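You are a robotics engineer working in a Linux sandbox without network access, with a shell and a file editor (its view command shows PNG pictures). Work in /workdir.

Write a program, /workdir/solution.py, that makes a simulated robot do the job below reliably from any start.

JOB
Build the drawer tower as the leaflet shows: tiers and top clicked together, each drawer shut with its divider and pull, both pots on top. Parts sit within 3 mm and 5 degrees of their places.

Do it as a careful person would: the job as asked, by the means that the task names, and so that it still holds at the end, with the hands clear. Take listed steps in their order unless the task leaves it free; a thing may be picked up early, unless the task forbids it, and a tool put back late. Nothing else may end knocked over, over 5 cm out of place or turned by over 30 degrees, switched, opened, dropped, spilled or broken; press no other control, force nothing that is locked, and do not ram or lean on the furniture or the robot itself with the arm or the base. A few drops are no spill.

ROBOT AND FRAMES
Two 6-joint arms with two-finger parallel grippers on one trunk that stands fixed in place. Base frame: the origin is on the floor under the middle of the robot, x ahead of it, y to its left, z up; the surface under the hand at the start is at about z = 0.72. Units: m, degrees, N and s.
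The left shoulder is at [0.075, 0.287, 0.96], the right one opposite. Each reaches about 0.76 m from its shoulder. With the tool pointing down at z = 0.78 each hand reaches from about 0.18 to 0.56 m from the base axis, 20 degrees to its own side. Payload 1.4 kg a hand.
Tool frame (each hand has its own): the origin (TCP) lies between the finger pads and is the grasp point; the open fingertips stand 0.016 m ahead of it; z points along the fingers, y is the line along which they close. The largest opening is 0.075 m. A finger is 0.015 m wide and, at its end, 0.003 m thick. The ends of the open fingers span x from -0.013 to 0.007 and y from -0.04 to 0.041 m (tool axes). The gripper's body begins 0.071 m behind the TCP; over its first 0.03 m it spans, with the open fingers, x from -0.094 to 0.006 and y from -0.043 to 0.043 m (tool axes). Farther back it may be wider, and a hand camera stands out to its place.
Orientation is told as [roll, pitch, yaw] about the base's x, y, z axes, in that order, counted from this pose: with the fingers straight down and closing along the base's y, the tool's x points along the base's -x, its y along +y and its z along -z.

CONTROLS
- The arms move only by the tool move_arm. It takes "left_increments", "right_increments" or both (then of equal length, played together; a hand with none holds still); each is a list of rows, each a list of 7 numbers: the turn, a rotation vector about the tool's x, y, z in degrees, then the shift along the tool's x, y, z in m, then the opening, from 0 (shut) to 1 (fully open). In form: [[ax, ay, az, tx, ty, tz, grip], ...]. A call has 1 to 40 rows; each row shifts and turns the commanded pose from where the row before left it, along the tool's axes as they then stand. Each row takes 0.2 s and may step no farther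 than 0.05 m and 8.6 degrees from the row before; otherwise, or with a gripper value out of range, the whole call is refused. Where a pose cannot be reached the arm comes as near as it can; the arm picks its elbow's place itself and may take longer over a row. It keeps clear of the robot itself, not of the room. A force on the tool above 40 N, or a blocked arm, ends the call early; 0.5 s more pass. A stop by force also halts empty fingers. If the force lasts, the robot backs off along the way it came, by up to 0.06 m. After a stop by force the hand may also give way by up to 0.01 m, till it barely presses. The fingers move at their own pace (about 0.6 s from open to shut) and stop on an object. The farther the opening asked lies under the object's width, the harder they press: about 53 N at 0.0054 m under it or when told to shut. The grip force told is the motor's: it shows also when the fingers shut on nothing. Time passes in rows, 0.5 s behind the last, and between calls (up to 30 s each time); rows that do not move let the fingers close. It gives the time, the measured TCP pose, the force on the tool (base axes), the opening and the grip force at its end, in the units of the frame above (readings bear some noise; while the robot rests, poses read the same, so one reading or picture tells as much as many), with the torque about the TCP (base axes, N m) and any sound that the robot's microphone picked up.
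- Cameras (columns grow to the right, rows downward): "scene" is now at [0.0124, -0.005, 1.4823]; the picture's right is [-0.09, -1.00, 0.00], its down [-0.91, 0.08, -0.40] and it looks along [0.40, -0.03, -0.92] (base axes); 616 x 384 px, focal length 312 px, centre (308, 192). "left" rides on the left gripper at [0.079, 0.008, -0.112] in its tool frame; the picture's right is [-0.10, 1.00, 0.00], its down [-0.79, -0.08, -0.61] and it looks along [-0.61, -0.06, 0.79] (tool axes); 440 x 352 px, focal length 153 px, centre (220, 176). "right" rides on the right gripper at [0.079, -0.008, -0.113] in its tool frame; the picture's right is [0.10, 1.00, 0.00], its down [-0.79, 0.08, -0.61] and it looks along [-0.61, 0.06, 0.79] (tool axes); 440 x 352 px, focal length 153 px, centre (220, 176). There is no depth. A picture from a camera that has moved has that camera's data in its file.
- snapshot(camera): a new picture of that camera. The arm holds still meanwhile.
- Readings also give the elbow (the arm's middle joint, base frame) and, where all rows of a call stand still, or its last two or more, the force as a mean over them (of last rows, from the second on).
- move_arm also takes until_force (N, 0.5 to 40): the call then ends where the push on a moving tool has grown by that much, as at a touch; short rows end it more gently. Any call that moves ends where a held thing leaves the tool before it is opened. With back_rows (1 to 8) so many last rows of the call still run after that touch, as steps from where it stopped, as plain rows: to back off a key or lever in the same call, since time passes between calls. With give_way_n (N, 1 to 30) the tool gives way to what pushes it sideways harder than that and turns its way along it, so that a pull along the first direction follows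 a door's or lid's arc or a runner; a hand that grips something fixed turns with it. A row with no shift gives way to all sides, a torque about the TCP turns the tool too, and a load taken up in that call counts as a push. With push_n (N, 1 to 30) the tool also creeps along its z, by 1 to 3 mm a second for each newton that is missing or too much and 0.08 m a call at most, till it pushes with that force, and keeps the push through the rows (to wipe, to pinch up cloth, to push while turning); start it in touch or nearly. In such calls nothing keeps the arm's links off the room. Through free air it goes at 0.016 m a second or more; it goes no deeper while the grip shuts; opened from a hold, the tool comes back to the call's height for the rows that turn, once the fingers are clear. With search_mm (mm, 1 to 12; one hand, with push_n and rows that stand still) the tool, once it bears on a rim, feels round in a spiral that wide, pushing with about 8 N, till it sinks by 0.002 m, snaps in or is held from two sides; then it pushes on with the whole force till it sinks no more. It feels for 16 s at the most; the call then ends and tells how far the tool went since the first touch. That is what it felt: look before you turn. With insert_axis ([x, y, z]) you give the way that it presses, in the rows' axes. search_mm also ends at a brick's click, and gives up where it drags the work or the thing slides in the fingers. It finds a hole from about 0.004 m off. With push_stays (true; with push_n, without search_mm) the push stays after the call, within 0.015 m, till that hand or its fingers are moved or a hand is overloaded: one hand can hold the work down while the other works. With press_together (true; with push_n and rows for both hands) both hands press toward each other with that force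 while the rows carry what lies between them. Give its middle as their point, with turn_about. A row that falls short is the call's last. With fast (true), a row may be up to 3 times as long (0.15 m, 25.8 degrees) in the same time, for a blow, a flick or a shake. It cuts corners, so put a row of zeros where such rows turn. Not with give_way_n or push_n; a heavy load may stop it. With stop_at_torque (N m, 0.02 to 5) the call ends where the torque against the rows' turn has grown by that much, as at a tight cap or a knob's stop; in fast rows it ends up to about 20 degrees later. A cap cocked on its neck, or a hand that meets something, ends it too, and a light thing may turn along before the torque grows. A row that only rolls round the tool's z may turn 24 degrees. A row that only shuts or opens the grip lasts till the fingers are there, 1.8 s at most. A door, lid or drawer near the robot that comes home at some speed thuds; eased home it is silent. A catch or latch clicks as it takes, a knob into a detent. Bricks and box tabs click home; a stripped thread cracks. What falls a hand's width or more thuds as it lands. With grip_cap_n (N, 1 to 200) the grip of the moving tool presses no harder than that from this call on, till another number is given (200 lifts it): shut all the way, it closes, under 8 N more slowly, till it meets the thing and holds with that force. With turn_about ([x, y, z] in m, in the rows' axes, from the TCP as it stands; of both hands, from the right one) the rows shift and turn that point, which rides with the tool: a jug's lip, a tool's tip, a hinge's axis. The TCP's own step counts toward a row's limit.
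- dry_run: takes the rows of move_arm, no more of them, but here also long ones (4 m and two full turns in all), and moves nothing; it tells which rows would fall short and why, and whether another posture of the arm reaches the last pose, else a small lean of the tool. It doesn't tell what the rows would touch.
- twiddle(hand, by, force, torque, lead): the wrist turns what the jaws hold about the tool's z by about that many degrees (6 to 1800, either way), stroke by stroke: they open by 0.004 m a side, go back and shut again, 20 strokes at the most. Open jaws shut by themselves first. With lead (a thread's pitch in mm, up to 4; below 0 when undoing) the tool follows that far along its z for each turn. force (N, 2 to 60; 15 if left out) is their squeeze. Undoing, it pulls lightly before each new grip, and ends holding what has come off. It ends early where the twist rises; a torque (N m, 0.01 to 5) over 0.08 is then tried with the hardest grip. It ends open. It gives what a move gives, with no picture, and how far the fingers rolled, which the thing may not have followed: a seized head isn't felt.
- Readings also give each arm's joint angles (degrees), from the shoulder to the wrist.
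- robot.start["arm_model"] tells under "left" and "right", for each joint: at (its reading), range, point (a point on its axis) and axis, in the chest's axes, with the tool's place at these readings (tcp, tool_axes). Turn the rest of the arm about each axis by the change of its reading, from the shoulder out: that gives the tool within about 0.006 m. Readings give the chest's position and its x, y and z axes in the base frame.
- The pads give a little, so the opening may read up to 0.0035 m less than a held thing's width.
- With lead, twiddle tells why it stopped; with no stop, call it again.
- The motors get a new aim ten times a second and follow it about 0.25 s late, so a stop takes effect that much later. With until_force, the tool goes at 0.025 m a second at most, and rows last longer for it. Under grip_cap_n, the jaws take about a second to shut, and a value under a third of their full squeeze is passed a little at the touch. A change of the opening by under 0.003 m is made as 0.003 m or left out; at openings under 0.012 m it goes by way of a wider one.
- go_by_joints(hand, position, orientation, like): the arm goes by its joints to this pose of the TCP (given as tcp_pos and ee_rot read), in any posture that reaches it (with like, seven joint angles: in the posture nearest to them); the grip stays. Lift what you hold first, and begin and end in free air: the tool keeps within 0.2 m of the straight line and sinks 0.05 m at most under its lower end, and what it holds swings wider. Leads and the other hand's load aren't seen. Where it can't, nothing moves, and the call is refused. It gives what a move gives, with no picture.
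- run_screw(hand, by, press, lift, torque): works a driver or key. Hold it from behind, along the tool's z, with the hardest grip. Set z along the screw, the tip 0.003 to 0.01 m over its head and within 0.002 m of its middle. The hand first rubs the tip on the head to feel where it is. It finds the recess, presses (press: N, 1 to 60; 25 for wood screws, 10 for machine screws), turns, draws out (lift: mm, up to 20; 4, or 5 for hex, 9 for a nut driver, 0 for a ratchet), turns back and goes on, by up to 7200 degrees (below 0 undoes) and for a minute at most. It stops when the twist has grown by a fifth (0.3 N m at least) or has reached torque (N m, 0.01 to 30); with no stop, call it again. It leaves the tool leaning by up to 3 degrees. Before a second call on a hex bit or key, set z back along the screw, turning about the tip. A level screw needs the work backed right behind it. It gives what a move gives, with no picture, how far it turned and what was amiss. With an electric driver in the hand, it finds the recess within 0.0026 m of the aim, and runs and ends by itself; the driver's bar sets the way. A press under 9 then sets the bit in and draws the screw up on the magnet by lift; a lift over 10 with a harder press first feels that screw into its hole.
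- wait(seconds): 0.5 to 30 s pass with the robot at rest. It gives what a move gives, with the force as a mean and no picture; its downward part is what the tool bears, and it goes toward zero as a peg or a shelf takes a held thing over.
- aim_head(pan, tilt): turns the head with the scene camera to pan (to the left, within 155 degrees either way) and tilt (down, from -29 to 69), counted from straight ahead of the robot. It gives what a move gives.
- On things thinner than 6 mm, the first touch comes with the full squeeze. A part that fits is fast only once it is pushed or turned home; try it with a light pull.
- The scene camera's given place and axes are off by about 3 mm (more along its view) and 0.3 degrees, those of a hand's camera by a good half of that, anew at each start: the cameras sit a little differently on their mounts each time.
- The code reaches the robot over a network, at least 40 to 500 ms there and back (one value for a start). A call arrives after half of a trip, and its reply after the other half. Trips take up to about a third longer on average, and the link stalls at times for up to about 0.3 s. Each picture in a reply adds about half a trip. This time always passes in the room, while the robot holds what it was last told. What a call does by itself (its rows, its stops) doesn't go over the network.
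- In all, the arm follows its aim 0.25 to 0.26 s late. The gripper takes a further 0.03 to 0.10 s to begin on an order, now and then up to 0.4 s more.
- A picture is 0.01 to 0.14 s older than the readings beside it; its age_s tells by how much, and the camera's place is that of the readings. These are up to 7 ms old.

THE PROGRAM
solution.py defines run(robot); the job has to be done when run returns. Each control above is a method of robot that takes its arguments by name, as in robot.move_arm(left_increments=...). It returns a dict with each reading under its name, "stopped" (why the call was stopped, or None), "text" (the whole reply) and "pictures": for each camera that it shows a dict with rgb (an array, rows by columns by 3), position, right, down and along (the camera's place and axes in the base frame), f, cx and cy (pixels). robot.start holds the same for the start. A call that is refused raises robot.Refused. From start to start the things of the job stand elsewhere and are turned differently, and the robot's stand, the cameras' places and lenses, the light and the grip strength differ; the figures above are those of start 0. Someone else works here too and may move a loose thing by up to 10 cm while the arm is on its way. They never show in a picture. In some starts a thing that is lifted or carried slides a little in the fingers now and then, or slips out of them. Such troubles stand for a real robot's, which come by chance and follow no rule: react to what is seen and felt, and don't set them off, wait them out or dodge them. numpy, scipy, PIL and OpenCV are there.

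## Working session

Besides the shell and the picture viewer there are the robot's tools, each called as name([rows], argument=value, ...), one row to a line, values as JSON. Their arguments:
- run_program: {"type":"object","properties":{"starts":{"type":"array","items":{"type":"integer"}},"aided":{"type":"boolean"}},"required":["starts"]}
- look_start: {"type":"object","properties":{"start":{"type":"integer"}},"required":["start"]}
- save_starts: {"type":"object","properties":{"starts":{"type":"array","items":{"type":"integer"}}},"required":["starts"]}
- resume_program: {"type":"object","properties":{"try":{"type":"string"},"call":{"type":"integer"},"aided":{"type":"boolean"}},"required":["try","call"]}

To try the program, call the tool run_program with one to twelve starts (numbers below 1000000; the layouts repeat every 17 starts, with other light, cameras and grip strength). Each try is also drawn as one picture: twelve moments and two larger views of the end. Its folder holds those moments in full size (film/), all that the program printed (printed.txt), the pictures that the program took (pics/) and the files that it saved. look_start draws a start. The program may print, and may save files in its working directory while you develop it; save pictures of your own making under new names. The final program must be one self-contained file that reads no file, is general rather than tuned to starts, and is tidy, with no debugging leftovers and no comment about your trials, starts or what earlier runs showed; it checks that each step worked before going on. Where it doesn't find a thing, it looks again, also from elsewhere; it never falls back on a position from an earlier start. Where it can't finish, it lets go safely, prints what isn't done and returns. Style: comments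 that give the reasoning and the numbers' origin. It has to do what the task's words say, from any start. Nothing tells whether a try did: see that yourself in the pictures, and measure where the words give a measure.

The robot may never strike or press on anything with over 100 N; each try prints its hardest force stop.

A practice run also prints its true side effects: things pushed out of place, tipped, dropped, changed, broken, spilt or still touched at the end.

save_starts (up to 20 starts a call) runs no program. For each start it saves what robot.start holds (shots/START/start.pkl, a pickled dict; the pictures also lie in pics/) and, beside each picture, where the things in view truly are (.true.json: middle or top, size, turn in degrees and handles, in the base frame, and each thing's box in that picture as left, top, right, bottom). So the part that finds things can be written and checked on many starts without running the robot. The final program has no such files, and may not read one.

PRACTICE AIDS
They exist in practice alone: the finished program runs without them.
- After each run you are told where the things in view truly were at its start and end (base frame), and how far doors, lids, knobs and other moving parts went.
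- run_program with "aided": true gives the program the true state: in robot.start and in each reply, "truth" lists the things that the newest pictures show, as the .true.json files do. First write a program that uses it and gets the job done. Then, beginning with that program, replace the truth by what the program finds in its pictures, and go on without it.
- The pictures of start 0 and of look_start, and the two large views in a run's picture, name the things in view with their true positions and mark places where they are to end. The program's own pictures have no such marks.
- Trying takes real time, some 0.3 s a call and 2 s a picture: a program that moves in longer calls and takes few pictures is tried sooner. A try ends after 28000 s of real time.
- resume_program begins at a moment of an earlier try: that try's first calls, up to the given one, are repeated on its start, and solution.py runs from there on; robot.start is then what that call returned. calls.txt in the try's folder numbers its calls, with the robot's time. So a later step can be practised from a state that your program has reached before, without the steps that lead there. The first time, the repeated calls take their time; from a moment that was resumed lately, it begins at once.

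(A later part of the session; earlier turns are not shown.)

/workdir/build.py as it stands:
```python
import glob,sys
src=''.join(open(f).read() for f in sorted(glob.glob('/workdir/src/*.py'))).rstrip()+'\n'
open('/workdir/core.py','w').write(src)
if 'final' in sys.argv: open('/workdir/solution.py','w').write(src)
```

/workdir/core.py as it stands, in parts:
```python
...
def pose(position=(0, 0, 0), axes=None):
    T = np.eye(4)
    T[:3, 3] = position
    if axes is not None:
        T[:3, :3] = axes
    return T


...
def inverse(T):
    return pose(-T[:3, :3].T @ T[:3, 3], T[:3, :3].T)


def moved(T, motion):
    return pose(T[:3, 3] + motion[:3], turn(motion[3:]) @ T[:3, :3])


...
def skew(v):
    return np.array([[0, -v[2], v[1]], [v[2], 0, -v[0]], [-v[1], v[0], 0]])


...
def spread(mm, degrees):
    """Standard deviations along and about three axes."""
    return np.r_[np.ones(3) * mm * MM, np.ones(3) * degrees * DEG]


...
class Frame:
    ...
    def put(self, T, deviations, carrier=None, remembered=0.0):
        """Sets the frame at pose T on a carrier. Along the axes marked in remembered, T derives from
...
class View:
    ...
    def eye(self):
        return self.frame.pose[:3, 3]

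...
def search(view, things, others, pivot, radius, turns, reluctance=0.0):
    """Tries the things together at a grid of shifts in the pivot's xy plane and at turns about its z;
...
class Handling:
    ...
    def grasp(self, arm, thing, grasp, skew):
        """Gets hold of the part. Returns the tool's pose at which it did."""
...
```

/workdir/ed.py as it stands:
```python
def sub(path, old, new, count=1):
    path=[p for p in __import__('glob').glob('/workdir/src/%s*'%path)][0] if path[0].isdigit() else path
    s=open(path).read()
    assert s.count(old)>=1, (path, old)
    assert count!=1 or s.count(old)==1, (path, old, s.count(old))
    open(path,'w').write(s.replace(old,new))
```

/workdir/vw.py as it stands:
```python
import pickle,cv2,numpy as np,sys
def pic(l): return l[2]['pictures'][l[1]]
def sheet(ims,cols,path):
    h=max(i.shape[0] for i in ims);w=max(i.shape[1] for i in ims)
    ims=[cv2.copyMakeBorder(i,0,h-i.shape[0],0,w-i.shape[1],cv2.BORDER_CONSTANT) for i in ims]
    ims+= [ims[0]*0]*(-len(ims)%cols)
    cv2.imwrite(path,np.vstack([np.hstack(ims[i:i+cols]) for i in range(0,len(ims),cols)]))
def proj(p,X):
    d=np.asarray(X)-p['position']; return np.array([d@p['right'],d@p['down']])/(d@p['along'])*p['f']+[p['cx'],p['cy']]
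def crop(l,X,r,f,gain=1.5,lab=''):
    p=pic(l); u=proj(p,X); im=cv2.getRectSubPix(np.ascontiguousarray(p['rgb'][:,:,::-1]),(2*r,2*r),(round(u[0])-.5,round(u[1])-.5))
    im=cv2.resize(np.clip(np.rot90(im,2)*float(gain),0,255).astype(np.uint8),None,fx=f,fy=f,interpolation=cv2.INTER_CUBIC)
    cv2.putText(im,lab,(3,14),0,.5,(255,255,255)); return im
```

```bash
cd /workdir && sed -n '260,$p' src/50_bench.py; cat so.py; for r in $(seq 57 66) 72; do d=$(printf %03d $r); python3 - $d <<'E'
import sys,glob,re
for f in sorted(glob.glob('runs/%s_start*/log.txt'%sys.argv[1])):
    held=None; seq=''
    for l in open(f):
        w=l.split()
        if not w: continue
        if w[0]=='grasp' or w[0] in('built','STEP','SETBACK'):
            if held and 'L' in seq and held!='divider' : print(f[5:-8],held,skew,n,seq)
            held,seq=(w[1],'') if w[0]=='grasp' else (None,''); skew=(re.search(r'skew \[[^\]]*\]',l) or [''])[0]; n=w[-1]
        elif w[0]=='look' and held: seq+='L' if 'LOST:'+held in l and not re.search(' '+held+':',l) else 's'
        elif w[0]=='insert' and held: seq+='|'
E
done
```

```text
    def observe(self, view, wanted=(), besides=()):
        """Fits the big parts near by, which tell where the camera is, and then the wanted things.
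        Returns the Edges of those that the picture bears out."""
        def in_sight(thing):
            middle = carry(thing.pose, thing.shape.middle)
            return view.inside(view.project(middle), 0) and 0 < view.local(middle)[2] and view.pixel_size(middle) < 3.5 * MM

        bodies = {}
        for thing in wanted:
            bodies.setdefault(thing.body(), []).append(thing)
        marks = [thing for thing in self.marks() if in_sight(thing) and thing.body() not in [*bodies, *besides]]
        marks.sort(key=lambda thing: np.linalg.norm(thing.pose[:3, 3] - view.eye))
        sets = self.align(view, marks[:4]) if marks else {}
        for things in bodies.values():
            sets.update(self.track(view, things))
        return sets

    def marks(self):
        """The big parts that stand still and are not covered up, the highest first."""
        covered = [thing.carrier for thing in (*self.tiers, self.tray) if thing.carrier]
        big = [*self.tiers, self.tray, *(drawer for drawer in self.drawers if drawer.carrier not in covered)]
        marks = [thing for thing in big if thing.found and (thing.built or not thing.carrier)]
        return sorted(marks, key=lambda thing: -thing.pose[2, 3] - 0.02 * (thing.shape is not DRAWER))

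    def tower(self):
        return [thing for thing in self.marks() if thing.built]

    def moved_things(self, view, things):
        """Those of the things in whose place the picture shows bare board."""
        moved_away = []
        for thing in things:
            pixels = view.project(carry(thing.pose, (thing.shape.outline + thing.shape.middle / 5) / 1.2))
            owner = view.first_hits(pixels, [thing.solid] + self.obstacles([thing]))[1]
            shown = pixels[(owner == 0) & view.inside(pixels)]
            if len(shown) > 0.5 * len(pixels) and lookup(view.share['board'], shown).mean() > 0.55:
                moved_away.append(thing)
        return moved_away
import cv2,glob,sys
from vw import sheet
# so.py run n1,n2.. [cols] [scale] [x0 y0 x1 y1]
run=glob.glob('/workdir/runs/%03d_*'%int(sys.argv[1]))
run=[r for r in run if '_start' in r]; a=sys.argv
if ':' in a[2]: st,a[2]=a[2].split(':'); run=[r for r in run if r.endswith('start'+st)]
ns=[int(n) for n in a[2].split(',')]; cols=int(a[3]) if len(a)>3 else 2; sc=float(a[4]) if len(a)>4 else .8
ims=[]
for n in ns:
    im=cv2.imread(run[0]+'/ov/%04d.jpg'%n)
    if len(a)>5: x0,y0,x1,y1=map(int,a[5:9]); im=im[y0:y1,x0:x1]
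    im=cv2.resize(im,None,fx=sc,fy=sc,interpolation=cv2.INTER_AREA if sc<1 else cv2.INTER_CUBIC); cv2.putText(im,str(n),(3,14),0,.5,(0,255,255)); ims.append(im)
sheet(ims,cols,'/workdir/v/a.png')
059_start13 clip_pot  n=786 sss|LLs|sss|s
059_start9 pull  n=134 sLL|s
060_start16 pen_cup  n=56 LLss
060_start16 pen_cup  n=580 ssL|s
064_start429 pull  n=210 sss|Ls
064_start429 pen_cup  n=407 sss|Ls
064_start434 pen_cup  n=412 ssL|s
072_start1 pull skew [  0. -14.] n=217 LLss
072_start500 pen_cup  n=468 ssL|s
072_start502 top_tray  n=390 sss|Ls
072_start6 clip_pot skew [  0. -14.] n=412 LLL|LLL|Lss|s
```

```bash
cd /workdir && for x in "072_start1 217" "059_start9 134" "060_start16 56" "064_start434 412" "072_start500 468"; do set -- $x; echo "## $x"; grep -A7 "grasp.*n=$2\$" runs/$1/log.txt | sed -E 's/  */ /g; s/_tier//g' | cut -c1-170; done; python3 so.py 72 6:406,415,418,440 4 0.55
```

```text
## 072_start1 217
 grasp pull right skew [ 0. -14.] [ 0. 15. 21.] x [ 0. -0.9 0.5] w 30.0 n=217
 put_down pull [ 0.286 -0.279]
 look 222 0.1s drawer:58/0.98/0.98 top_tray:102/0.82/0.92 LOST:pull
 look 225 0.1s drawer:51/0.98/0.98 top_tray:87/0.92/0.91 LOST:pull
 look 228 0.2s drawer:57/0.88/0.81 pull:77/0.70/0.73 JUMP pull [ 0.7 -2.2 -0. -0. 0. 7.5]
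 look 232 0.3s top_tray:130/0.92/0.95 purple:28/1.00/0.94 pull:111/0.79/0.74
 grasp pull right [ 4. 0. 21.] x [ 1. 0. -0.3] w 23.8 n=235
 look 238 0.1s teal:72/0.92/0.96 pull:72/1.00/0.92 pink:173/0.99/0.99 drawer:71/1.00/0.99 purple:68/0.99/0.99
## 059_start9 134
 grasp pull right [-4. 0. 21.] x [-1. 0. -0.3] w 23.6 n=134
 look 137 0.9s top_tray:68/0.85/0.79 drawer:88/0.75/0.70 pull:78/0.78/0.64 purple:161/0.99/0.90 drawer:80/0.90/0.86
 look 140 0.6s top_tray:26/0.92/0.61 drawer:67/0.84/0.73 purple:181/0.94/0.90 drawer:76/0.91/0.89 LOST:pull
 look 143 0.4s top_tray:40/1.00/0.78 drawer:77/0.92/0.77 purple:157/0.96/0.88 drawer:74/0.89/0.87 LOST:pull
 insert pull 1 OK [-1.1 0. -0.1 -0.6 0. -0.7] true [-0.7 0.6 0.2 -1. ] tilt 1
 look 146 1.1s top_tray:62/0.79/0.79 drawer:79/0.87/0.76 purple:165/0.99/0.88 drawer:78/0.92/0.92 pull:87/0.85/0.74
 built pull [-0.2 -0.1 -0.4 2.8 -0.1 0.2] true [ 0. -0.2 -0.8 0. ] tilt 3
== checkpoint s2 call 146 t=239 real 391
## 060_start16 56
 grasp pen_cup right [ 0. 0. 52.] x [-1. 0. 0.] w 41.7 n=56
 put_down pen_cup [ 0.382 -0.304]
 look 61 0.6s drawer:132/0.91/0.90 top_tray:14/1.00/0.95 LOST:pen_cup
 look 64 0.2s drawer:127/0.94/0.88 top_tray:18/1.00/0.98 LOST:pen_cup
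 look 67 0.1s drawer:127/0.96/0.88 pen_cup:69/0.93/0.94
 look 71 0.0s purple:50/0.96/0.95
 grasp top_tray right [-16. -60. 27.] x [1. 0. 0.] w 2.0 n=75
 put_down top_tray [ 0.482 -0.304]
## 064_start434 412
 grasp pen_cup right [-4. 0. 53.] x [-1. 0. -0.3] w 43.0 n=412
 look 415 0.2s pen_cup:56/0.89/0.90 top_tray:128/0.98/0.95 teal:55/1.00/0.98 pink:48/0.98/0.98 purple:45/1.00/1.00
 look 418 0.5s pen_cup:56/0.93/0.94 top_tray:111/1.00/0.96 teal:46/1.00/1.00 pink:44/0.80/0.80 purple:15/1.00/1.00
 look 421 0.3s top_tray:129/0.98/0.93 teal:66/1.00/1.00 pink:56/0.98/0.98 purple:48/1.00/1.00 LOST:pen_cup
 insert pen_cup 1 OK [ 0.3 0.1 0.3 0.3 -0.1 -0.1] true [-0.5 -0.4 0.5 -0. ] tilt 0
 look 424 0.1s top_tray:146/0.97/0.94 teal:58/1.00/1.00 pink:48/0.94/0.94 purple:45/1.00/1.00 pen_cup:68/0.91/0.94
 built pen_cup [ 0.2 0.2 0.1 0. -0. 0. ] true [-0.5 -0.4 0.5 -0. ] tilt 0
== checkpoint s14 call 424 t=722 real 895
## 072_start500 468
 grasp pen_cup right [-0. -4. 53.] x [-0. -1. -0.3] w 42.5 n=468
 look 471 0.1s pen_cup:56/0.75/0.84 top_tray:75/1.00/0.98 LOST:teal LOST:pink LOST:purple
 look 474 0.1s pen_cup:55/0.91/0.91 top_tray:127/0.95/0.93 teal:37/1.00/1.00 pink:31/1.00/1.00 purple:26/1.00/1.00
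 look 477 0.3s top_tray:119/0.86/0.90 LOST:pen_cup LOST:teal LOST:pink LOST:purple
 insert pen_cup 1 OK [-0.9 0.4 0.4 0.3 0.1 -0. ] true [-0.5 -0.4 0.5 -0. ] tilt 1
 look 480 0.1s top_tray:118/0.97/0.95 pen_cup:70/0.94/0.97 LOST:teal LOST:pink LOST:purple
 built pen_cup [-0.1 0.1 0.1 -0. -0. 0. ] true [ 0.2 0.3 0.5 -0. ] tilt 0
== checkpoint s14 call 480 t=831 real 1084
```

View /workdir/v/a.png

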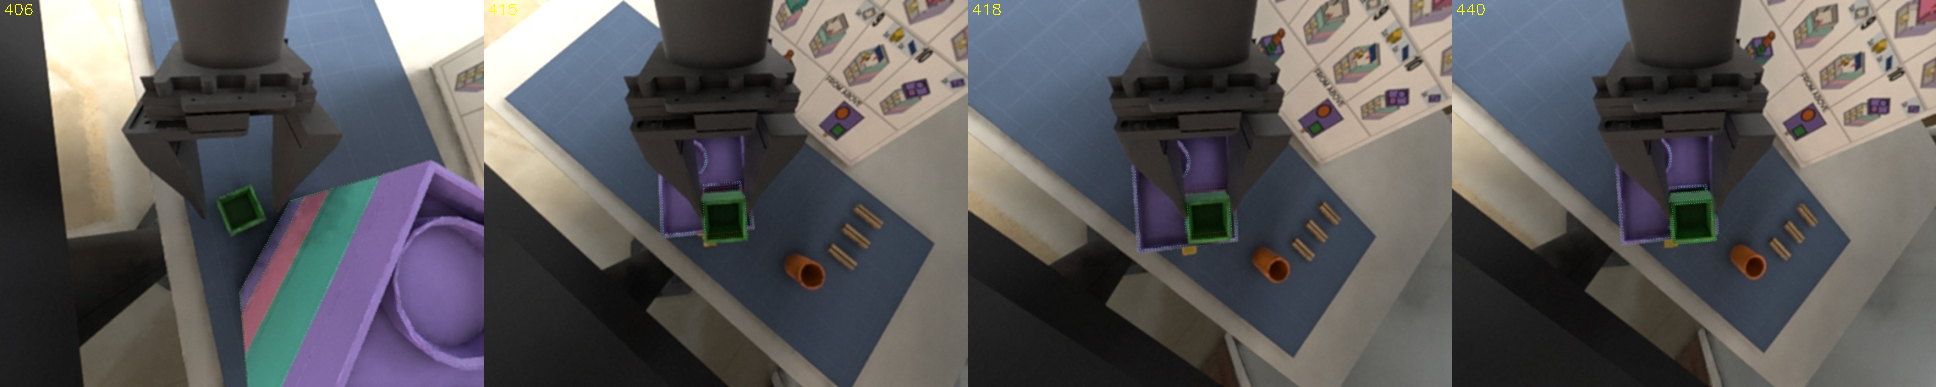

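```bash
cd /workdir && python3 - <<'E'
import sys,glob,re
for f in sorted(glob.glob('runs/0[5-7]*_start*/log.txt')):
    L=open(f).read().split('\n')
    for i,l in enumerate(L):
        w=l.split()
        if w and w[0]=='grasp' and 'skew' in l:
            out=[]
            for m in L[i+1:i+14]:
                v=m.split()
                if not v: continue
                if v[0] in('grasp','built','SETBACK','STEP'): break
                if v[0]=='look':
                    j=re.search(r'JUMP %s (\[[^\]]*\])'%w[1],m); out.append('L' if 'LOST:'+w[1] in m and ' '+w[1]+':' not in m else j[1] if j else 's')
                elif v[0]=='insert': out.append(v[3])
                elif v[0]=='put_down': out.append('put')
            print(re.sub(' +',' ',' '.join([f[5:-8].replace('_start',':'),w[1],re.search(r'skew (\[[^\]]*\])',l)[1],re.search(r' x (\[[^\]]*\])',l)[1],*out[:5]]))[:150])
E
grep -n "SKEW\|def skewed" -A3 src/60_planner.py | head -60
```

```text
052:321 divider [14. 0.] [-1. 0. 0.] s s s OK s
052:324 pull [ 0. -14.] [ 0. -0.9 0.5] put L L [ 0.9 -1.4 0. -0. 0. 12.7] s
052:324 clip_pot [ 0. 14.] [ 0. 0.7 -0.7] [-1.3 0.2 2.5 0.1 4.1 -0.2] s s FAILED s
052:325 top_tray [14. 0.] [-1. 0. 0.] s s s OK s
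052:329 clip_pot [ 0. 14.] [1. 0. 0.3] [ 2.6 0.4 3. 0.1 -0.5 0.2] s s OK s
053:321 divider [14. 0.] [-1. 0. 0.] s s s OK s
053:324 pull [ 0. -14.] [ 0. -0.9 0.5] put L L [-0.4 -1.5 0. -0. 0. 13.5] s
053:324 clip_pot [ 0. 14.] [ 0. -0.9 0.5] [ 3.4 0.2 2.1 -0.2 -1.9 0.7] s s FAILED s
056:10 teal_tier [14. 0.] [ 0. -0.7 -0.7] put s s s
058:407 top_tray [-24. 0.] [ 0. -1. 0.] s s s OK s
059:2 top_tray [14. 0.] [1. 0. 0.]
059:7 top_tray [14. 0.] [-1. 0. 0.]
059:9 top_tray [14. 0.] [1. 0. 0.]
072:1 pull [ 0. -14.] [ 0. -0.9 0.5] put L L [ 0.7 -2.2 -0. -0. 0. 7.5] s
072:1 clip_pot [ 0. 14.] [ 0. -0.9 0.5] [ 4.4 -0.3 2. 0.1 -2. -0.7] s s OK s
072:6 clip_pot [ 0. -14.] [ 0. -0.9 0.5] L L L FAILED L
11:SKEWS = np.radians([(0, 0), (0, 14), (0, -14), (14, 0), (-14, 0), (0, 26), (0, -26), (24, 0), (-24, 0), (33, 0), (-33, 0)])
12-FINGER_SKIN = {side: FINGERS[side].skin(5 * MM) for side in (-1, 1)}
13-WRIST_SKIN = np.vstack([circle(0.06 * np.cos(a), -0.166 + 0.06 * np.sin(a), 18, x=-0.044)  # a ball round its two last axes
14-                        for a in np.radians([-20, 0, 20, 40])])
--
82:def skewed(grasp, skew):
83-    """A grasp with the pads tipped or twisted against the part's faces; the squeeze takes the part along."""
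84-    (tip, twist), pad = skew, carry(grasp.pose, 0.6 * TIP * Z)
85-    return grasp._replace(pose=turned_about(pad, tip * grasp.pose[:3, 0] + twist * Z) @ grasp.pose,
--
257:        for skew in SKEWS:
258-            if thing.shape in (PULL, POT) or not skew[1]:
259-                yield skew, [skewed(grasp, skew) for grasp in self.grasps_of(thing)]
260-
--
265:                return {(arm, 0): 0.0}, SKEWS[0]
266-        for skew, grasps in self.approaches(thing):
267-            ways = self.holds(thing, on_board(thing), grasps, taking(thing), obstacles)
268-            if thing.fallen:
--
273:        return {}, SKEWS[0]
274-
275-    def in_the_way(self, thing, staying):
276-        """One of the fewest loose neighbours without which the part could be taken, or None."""
--
357:                return Move(taker, grasps[k], poses[i], SKEWS[0])
358-        return None
359-
360-    def showing(self, arm):
```

```bash
cd /workdir && cat rp.py | head -50; ls runs/072_start6 | tr '\n' ' '
```

```text
"""offline replay of a recorded run: rp.start('38:230','stock') -> job ; calls return the recorded replies"""
from dev import *
import dev
from PIL import Image
class End(Exception): pass
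class Refused(Exception): pass
def rundir(a):
    r,_,s=a.partition(':'); return glob.glob('/workdir/runs/%03d_start%s'%(int(r),s or '*'))[0]
def picture(p):
    d=json.load(open(p[:-4]+'.json')); d['rgb']=np.array(Image.open(p).convert('RGB')); return d
class Replay:
    Refused=Refused
    def __init__(s,d,n=0,until=1e9):
        s.calls={c[0]:c for c in pickle.load(open(d+'/calls.pkl','rb'))}; s.n=n; s.until=until
        s.start=pickle.load(open(d+'/start.pkl','rb')) if os.path.exists(d+'/start.pkl') else {}
        pics=[p for p in sorted(glob.glob(d+'/pics/*.png')) if not os.path.basename(p).startswith('000')]
        snaps=[k for k in sorted(s.calls) if s.calls[k][1]=='snapshot']; s.pics=dict(zip(snaps,pics[-len(snaps):]))
    def __getattr__(s,name):
        def call(**kw):
            s.n+=1
            if s.n>s.until or s.n not in s.calls: raise End('end')
            n,nm_,k,r=s.calls[s.n]
            if nm_!=name or (name=='snapshot' and k!=kw): raise End('diverged at %d: %s for %s'%(n,name,nm_))
            if name=='snapshot': r=dict(r,pictures={kw['camera']:picture(s.pics[n])})
            s.asked=kw; s.recorded=k
            return r
        return call
def start(run,ck,until=1e9):
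    d=rundir(run); os.makedirs('/tmp/rp',exist_ok=True); os.chdir('/tmp/rp'); r=Replay(d,0,until)
    if ck is None: return Job(Log(r))
    j=load(d+'/ck_%s.pkl'%ck,r); r.n=j.bench.robot.n; return j
def go(j):
    try: whole(j)
    except End as e: print(e)
if __name__=='__main__': go(start(sys.argv[1],sys.argv[2],int(sys.argv[3]) if len(sys.argv)>3 else 1e9))
calls.pkl calls.txt ck_b262.pkl ck_s0.pkl ck_s1.pkl ck_s10.pkl ck_s11.pkl ck_s12.pkl ck_s13.pkl ck_s14.pkl ck_s2.pkl ck_s3.pkl ck_s4.pkl ck_s5.pkl ck_s6.pkl ck_s7.pkl ck_s8.pkl ck_s9.pkl ck_stock.pkl film film.png log.txt meta.pkl ov pics printed.txt raw solution.py start.pkl 
```

```bash
cd /workdir && python3 - <<'E'
from ed import sub
sub('70','''        # The pads square the part up and centre it; within their plane it stays as it stood.
        across = np.abs(grasp.pose[:3, 1])
        thing.put(arm.hand.pose @ moved(np.eye(4), error * (1, 0, 1, 0, 1, 0)) @ inverse(grasp.pose),
                  spread(0.6, 0.6) + spread(4, 4) * np.r_[1 - across, across] * np.linalg.norm(skew), arm.hand,
                  remembered=np.r_[1 - across, across])
''','''        # The pads square the part up and centre it; within their plane it stays as it stood. Only twisted
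        # pads meet it at two corners first, on which it may swing by 20 degrees.
        across, shift = np.abs(grasp.pose[:3, 1]), spread(4, 4) * abs(skew[0]) + spread(3, 9) * bool(skew[1])
        thing.put(arm.hand.pose @ moved(np.eye(4), error * (1, 0, 1, 0, 1, 0)) @ inverse(grasp.pose),
                  spread(0.6, 0.6) + shift * np.r_[1 - across, across], arm.hand, remembered=np.r_[1 - across, across])
''')
E
python3 build.py; for x in "72:6 s12 424" "72:1 s12 999" "72:1 s5 230"; do echo "## $x"; python3 rp.py $x 2>&1 | sed -E 's/  */ /g; s/_tier//g; s/LOST:(teal|pink|purple)//g' | cut -c1-170 | grep -A7 skew | head -12; done; grep -B12 'grasp pull right skew' runs/072_start1/log.txt | grep -E 'checkp|STEP'
```

```text
## 72:6 s12 424
 grasp clip_pot left skew [ 0. -14.] [ 0. 8. 33.] x [ 0. -0.9 0.5] w 39.2 n=412
 look 415 0.3s top_tray:43/1.00/0.88 LOST:clip_pot   
 look 418 0.5s top_tray:70/0.93/0.83 LOST:clip_pot   
 look 423 0.7s top_tray:65/0.89/0.80 LOST:clip_pot    JUMP purple [-1. -3.4 -0. 0. -0. 2.9]
 insert clip_pot -1 FAILED [ 1.9 -3.1 21.6 -3.2 -2.6 -2.7] true [ 1.6 -5. 7.5 -2. ] tilt 18
end
## 72:1 s12 999
 grasp clip_pot right skew [ 0. 14.] [ 0. 8. 33.] x [ 0. -0.9 0.5] w 39.3 n=428
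 look 431 0.1s clip_pot:67/1.00/0.96 top_tray:79/0.99/0.96    JUMP clip_pot [ 4. -0.4 0.7 0.1 -3.9 -0.7]
 look 434 0.1s clip_pot:68/1.00/0.98 top_tray:105/0.99/0.96   
SETBACK n=435 a straight move fell short ['advance', 'build_in', 'insert', 'settle', 'slide']
== checkpoint b435 call 435 t=710 real 6
Setback: a straight move fell short
diverged at 436: move_arm for snapshot
## 72:1 s5 230
 grasp pull right skew [ 0. -14.] [ 0. 15. 21.] x [ 0. -0.9 0.5] w 30.0 n=217
 put_down pull [ 0.286 -0.279]
 look 222 0.2s drawer:58/0.98/0.98 top_tray:102/0.82/0.92 LOST:pull
 look 225 0.3s drawer:51/0.98/0.98 top_tray:87/0.92/0.91 LOST:pull
 look 228 0.1s drawer:57/0.82/0.66 pull:77/0.96/0.92 JUMP pull [ 1. -2.1 0. -0. 0. 12.5]
SETBACK n=229 the arm was stopped on its way ['advance', 'build_in', 'fetch', 'take', 'travel_to', 'travel', 'go']
== checkpoint b229 call 229 t=387 real 6
Setback: the arm was stopped on its way
== checkpoint s5 call 206 t=353 real 444
STEP pull [ 0.196 -0.228] n=207
```

```bash
cd /workdir && python3 - <<'E'
import cv2,numpy as np
from vw import sheet
ims=[]
for d,n in (('runs/072_start6',415),('runs/072_start6',437),('runs/072_start6',440),('runs/072_start1',222)):
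    for k in ('raw/%04d.png','ov/%04d.jpg'):
        im=cv2.imread(d+'/'+k%n)
        if 'raw' in k: im=cv2.convertScaleAbs(cv2.resize(im[::-1,::-1],None,fx=2,fy=2,interpolation=cv2.INTER_CUBIC),alpha=1.8)
        ims.append(cv2.resize(im[290:490,330:530],None,fx=2.2,fy=2.2,interpolation=cv2.INTER_CUBIC))
sheet(ims[::2]+ims[1::2],4,'v/a.png')
E
```

```text
(no output)
```

View /workdir/v/a.png

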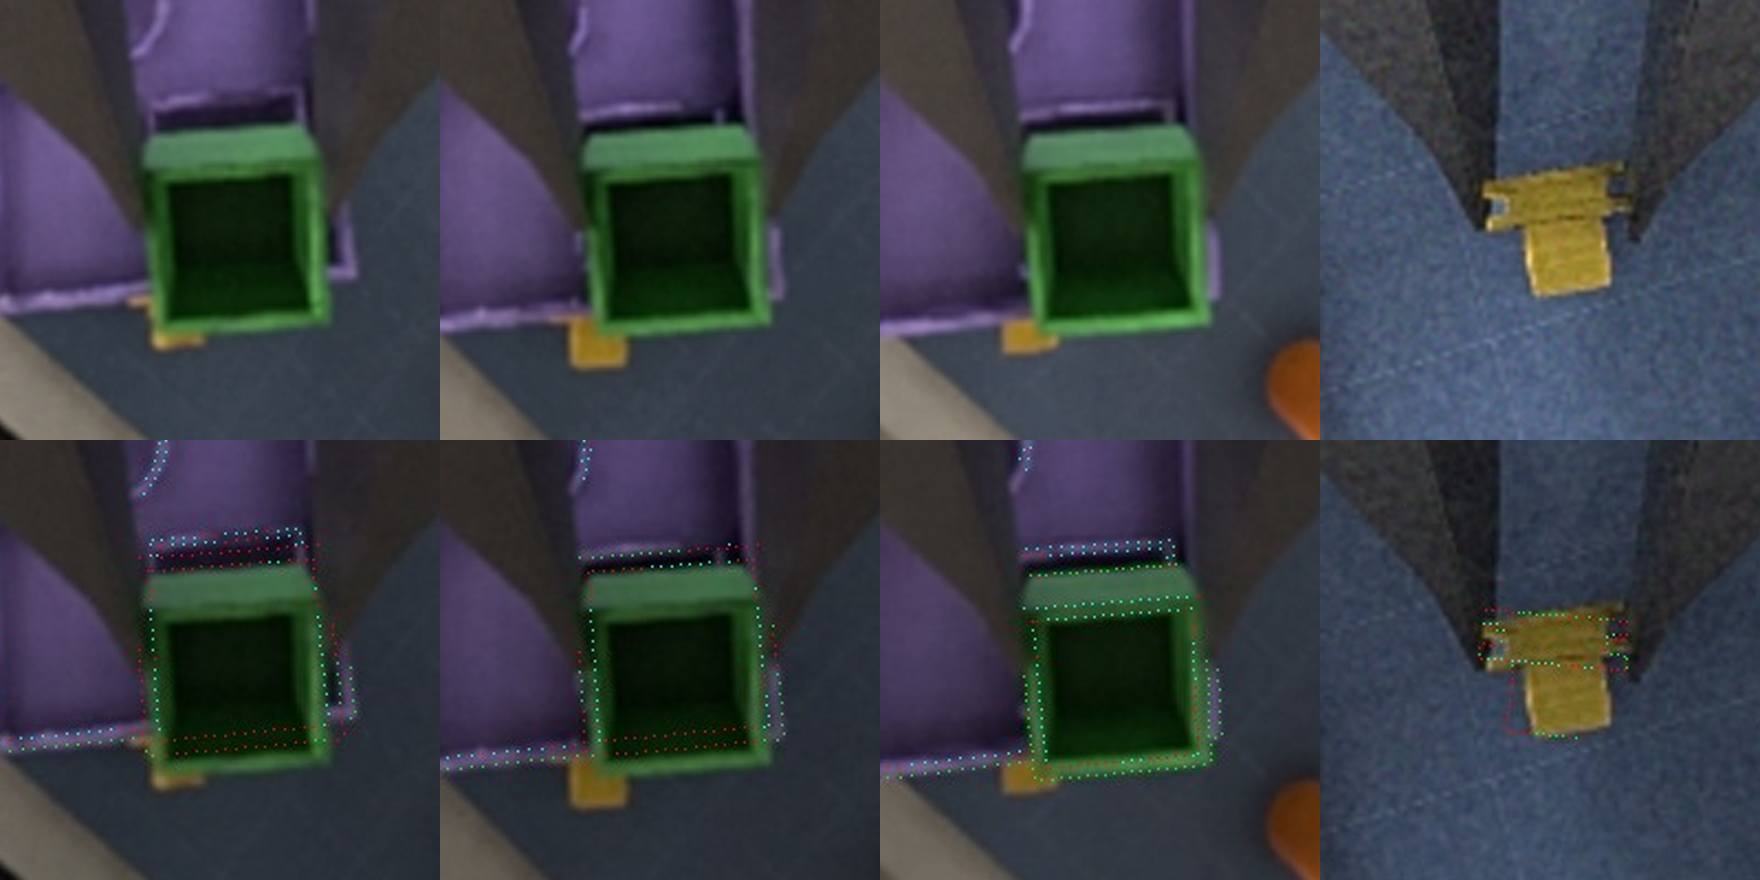

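```bash
cd /workdir && python3 - <<'E'
from ed import sub
sub('70','spread(3, 9) * bool(skew[1])','spread(6, 9) * bool(skew[1])')
sub('70','on which it may swing by 20 degrees.','on which it may swing by 10 mm and 20 degrees.')
E
python3 build.py; for x in "72:6 s12 424" "72:1 s12 435" "72:1 s5 228" "52:329 s12 999" "53:324 s12 999" "52:324 s12 999"; do echo "## $x"; python3 rp.py $x 2>&1 | sed -E 's/  */ /g; s/_tier//g; s/LOST:(teal|pink|purple)//g' | cut -c1-170 | grep -A4 skew | head -6; done
```

```text
## 72:6 s12 424
 grasp clip_pot left skew [ 0. -14.] [ 0. 8. 33.] x [ 0. -0.9 0.5] w 39.2 n=412
 look 415 0.6s clip_pot:60/0.72/0.65 top_tray:45/1.00/0.87    JUMP clip_pot [ -7.1 0.1 7.9 0.1 -17.9 0.1]
SETBACK n=416 a straight move fell short ['advance', 'build_in', 'slide']
== checkpoint b416 call 416 t=646 real 6
Setback: a straight move fell short
## 72:1 s12 435
 grasp clip_pot right skew [ 0. 14.] [ 0. 8. 33.] x [ 0. -0.9 0.5] w 39.3 n=428
 look 431 0.3s clip_pot:68/0.99/0.97 top_tray:79/0.99/0.96    JUMP clip_pot [ 5. -0.4 0.4 0.1 -2.4 -0.8]
 look 434 0.1s clip_pot:68/1.00/0.99 top_tray:105/0.99/0.96   
SETBACK n=435 a straight move fell short ['advance', 'build_in', 'insert', 'settle', 'slide']
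== checkpoint b435 call 435 t=710 real 6
## 72:1 s5 228
 grasp pull right skew [ 0. -14.] [ 0. 15. 21.] x [ 0. -0.9 0.5] w 30.0 n=217
 put_down pull [ 0.286 -0.279]
 look 222 0.4s drawer:58/0.98/0.98 top_tray:102/0.82/0.92 LOST:pull
 look 225 0.4s drawer:51/0.98/0.98 top_tray:87/0.92/0.91 LOST:pull
 look 228 0.1s drawer:57/0.88/0.81 pull:77/0.71/0.73 JUMP pull [ 0.9 -2.1 -0. -0. -0. 7.2]
## 52:329 s12 999
## 53:324 s12 999
 grasp clip_pot right skew [ 0. 14.] [ 0. 8. 33.] x [ 0. -0.9 0.5] w 39.4 n=426
 look 429 0.3s clip_pot:65/0.95/0.96 top_tray:76/1.00/0.99    JUMP clip_pot [ 3.9 0.2 4.6 -0.4 0.8 0.9]
 look 432 0.1s clip_pot:65/0.97/0.98 top_tray:109/0.95/0.95   
SETBACK n=434 a straight move fell short ['advance', 'build_in', 'insert', 'settle', 'slide']
== checkpoint b434 call 434 t=750 real 6
## 52:324 s12 999
```

```bash
cd /workdir && python3 build.py final && cp solution.py sol_073.py && awk 'length>130' solution.py | wc -l && diff sol_067.py solution.py; (python3 t24.py 'range(17)' '[0,1]' 2>&1 | tail -4)
```

```text
0
1984,1985c1984,1986
<         # The pads square the part up and centre it; within their plane it stays as it stood.
<         across = np.abs(grasp.pose[:3, 1])
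---
>         # The pads square the part up and centre it; within their plane it stays as it stood. Only twisted
>         # pads meet it at two corners first, on which it may swing by 10 mm and 20 degrees.
>         across, shift = np.abs(grasp.pose[:3, 1]), spread(4, 4) * abs(skew[0]) + spread(6, 9) * bool(skew[1])
1987,1988c1988
<                   spread(0.6, 0.6) + spread(4, 4) * np.r_[1 - across, across] * np.linalg.norm(skew), arm.hand,
<                   remembered=np.r_[1 - across, across])
---
>                   spread(0.6, 0.6) + shift * np.r_[1 - across, across], arm.hand, remembered=np.r_[1 - across, across])
2104c2104
<                    [(-1.5, -3.2, 24, 12, 13), (-1.5, -3.2, 17, 12, 13), (-1, 3.5, 17, 12, 13), (5, 1.5, 16.5, 7, 12),
---
>                    [(-1.5, -2.8, 24, 12, 13), (-1.5, -2.8, 17, 12, 13), (-1, 3.5, 17, 12, 13), (5, 1.5, 16.5, 7, 12),
2233a2234,2239
>     def is_in(self, thing, carrier, joint, place, height):
>         """Whether a part is less than so high over a place in a joint, and not beside it. Each wrong
>         place at that depth is 5 mm off or more; between the side walls there is none."""
>         beside = (np.abs(self.offset(thing, carrier, place)) - joint.play)[bool(joint.rest):2]
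>         return self.height_over(thing, carrier.pose @ place) < height and beside.max() < 3.5 * MM
> 
2245c2251
<         if joint.rest and self.height_over(thing, carrier.pose @ joint.poses(joint.entry, side)[-1]) < 4.5 * MM:
---
>         if joint.rest and self.is_in(thing, carrier, joint, joint.poses(joint.entry, side)[-1], 4.5 * MM):
2249,2251c2255
<         # Each wrong place at that depth is 5 mm off or more. Between the side walls there is none.
<         beside = np.abs(self.offset(thing, carrier, joint.seat)) - joint.play
<         return self.height_over(thing, carrier.pose @ joint.seat) < joint.catch and beside[bool(joint.rest):2].max() < 3.5 * MM
---
>         return self.is_in(thing, carrier, joint, joint.seat, joint.catch)
2263,2267c2267,2274
<         """Ends a failed try, unless the drawer comes along: then the part is wedged in its seat, and both go back."""
<         wedged = arm.hand.pose
<         self.slide(arm, lifted(wedged, max(0, (over - wedged)[2, 3])))
<         free = carrier.shape is not DRAWER or carrier in self.watch(arm, self.bench.tower())
<         if not free:
---
>         """Ends a failed try, and tells whether the part came free. If the drawer comes along, both go back.
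>         With a pull, the tapered finger may be what is wedged, in the notch; rocking sideways frees that."""
>         wedged, is_pull = arm.hand.pose, arm.held.shape is PULL
>         rocked = [turned_about(carry(wedged, TIP * Z), angle * DEG * carrier.pose[:3, 1]) @ wedged for angle in (10, -10, 0)]
>         for _ in range(3 if is_pull else 1):
>             self.slide(arm, lifted(wedged, max(0, (over - wedged)[2, 3])))
>             if carrier.shape is not DRAWER or carrier in self.watch(arm, self.bench.tower()):
>                 return True
2269c2276,2278
<         return free
---
>             if is_pull:
>                 arm.follow(arm.line(*rocked) or [], pace=0.006, free=False)
>         return False
Still running in the background as job /tmp/bash_jobs.1000/fe8a20319531 (pid 18666).
```

```bash
tail -5 /tmp/bash_jobs.1000/fe8a20319531/stdout | cut -c1-200; cd /workdir; cat t24.py | tail -20; cmp solution.py sol_073.py
```

```text
13/1 ok 61s dra:Rv pot:Rv pur:Rv | dra:Lv
14/1 ok 65s dra:Rv pul:Rv pul:Lv pur:Lv |
15/1 ok 49s dra:Rv pot:Lv pur:Rv | tea:Lv div:R~14,0
16/1 ok 66s dra:Rv pur:Lv | cup:Rv pul:Rv tra:Lv
        for k in range(30):
            T=upright(*(t.pose[:2,3]+rng.normal(0,.015,2)),BOARD_TOP,rng.uniform(0,7))
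            if clearance(carry(T,t.shape.outline)+1e-2*Z,b.obstacles([t]))>.009 and min(s.distance(carry(inverse(P),carry(T,t.shape.outline))).min() for s,P,_ in b.obstacles([t]))>.012 and b.off_board(T[:3,3])<-.015 and T[0,3]>.186: t.put(T,standing(1,1)); break
def one(a):
    s,seed=a; b=true_bench(s); t0=time.time()
    if seed: shuffle(b,np.random.default_rng(seed*100+s))
    b.fixed+=[(HOLDER,d.pose,'wood') for d in b.dividers]
    j=Paper(b); j.choose_site()
    try:
        j.set_base(b.tiers[0]); j.log.append('|')
        while (step:=j.next_step()):
            things,c,joint=step; t=j.nearest(things); seat=c.pose@joint.seat
            if t.shape is TIER: j.make_room(t)
            j.fetch(t,[(T,joint.stages(c,side)) for T in alike(t,seat) for side in (1,-1)]); t.put(seat,joint.play,c); t.built=True
        for p in b.pulls: j.pushes(p,.02)
        ok='ok'
    except Setback as e: ok='FAIL %s'%e; pickle.dump(j.bench.things[0].pose,open('/dev/null','wb'))
    return '%d/%d %s %.0fs %s'%(s,seed,ok,time.time()-t0,' '.join(l for l in j.log if l[-1] not in 'RL' or ok!='ok' and l is j.log[-1]))
if __name__=='__main__':
    for r in Pool(2).imap(one,[(s,k) for k in eval(sys.argv[2]) for s in eval(sys.argv[1])]): print(r,flush=True)
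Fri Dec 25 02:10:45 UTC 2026
```

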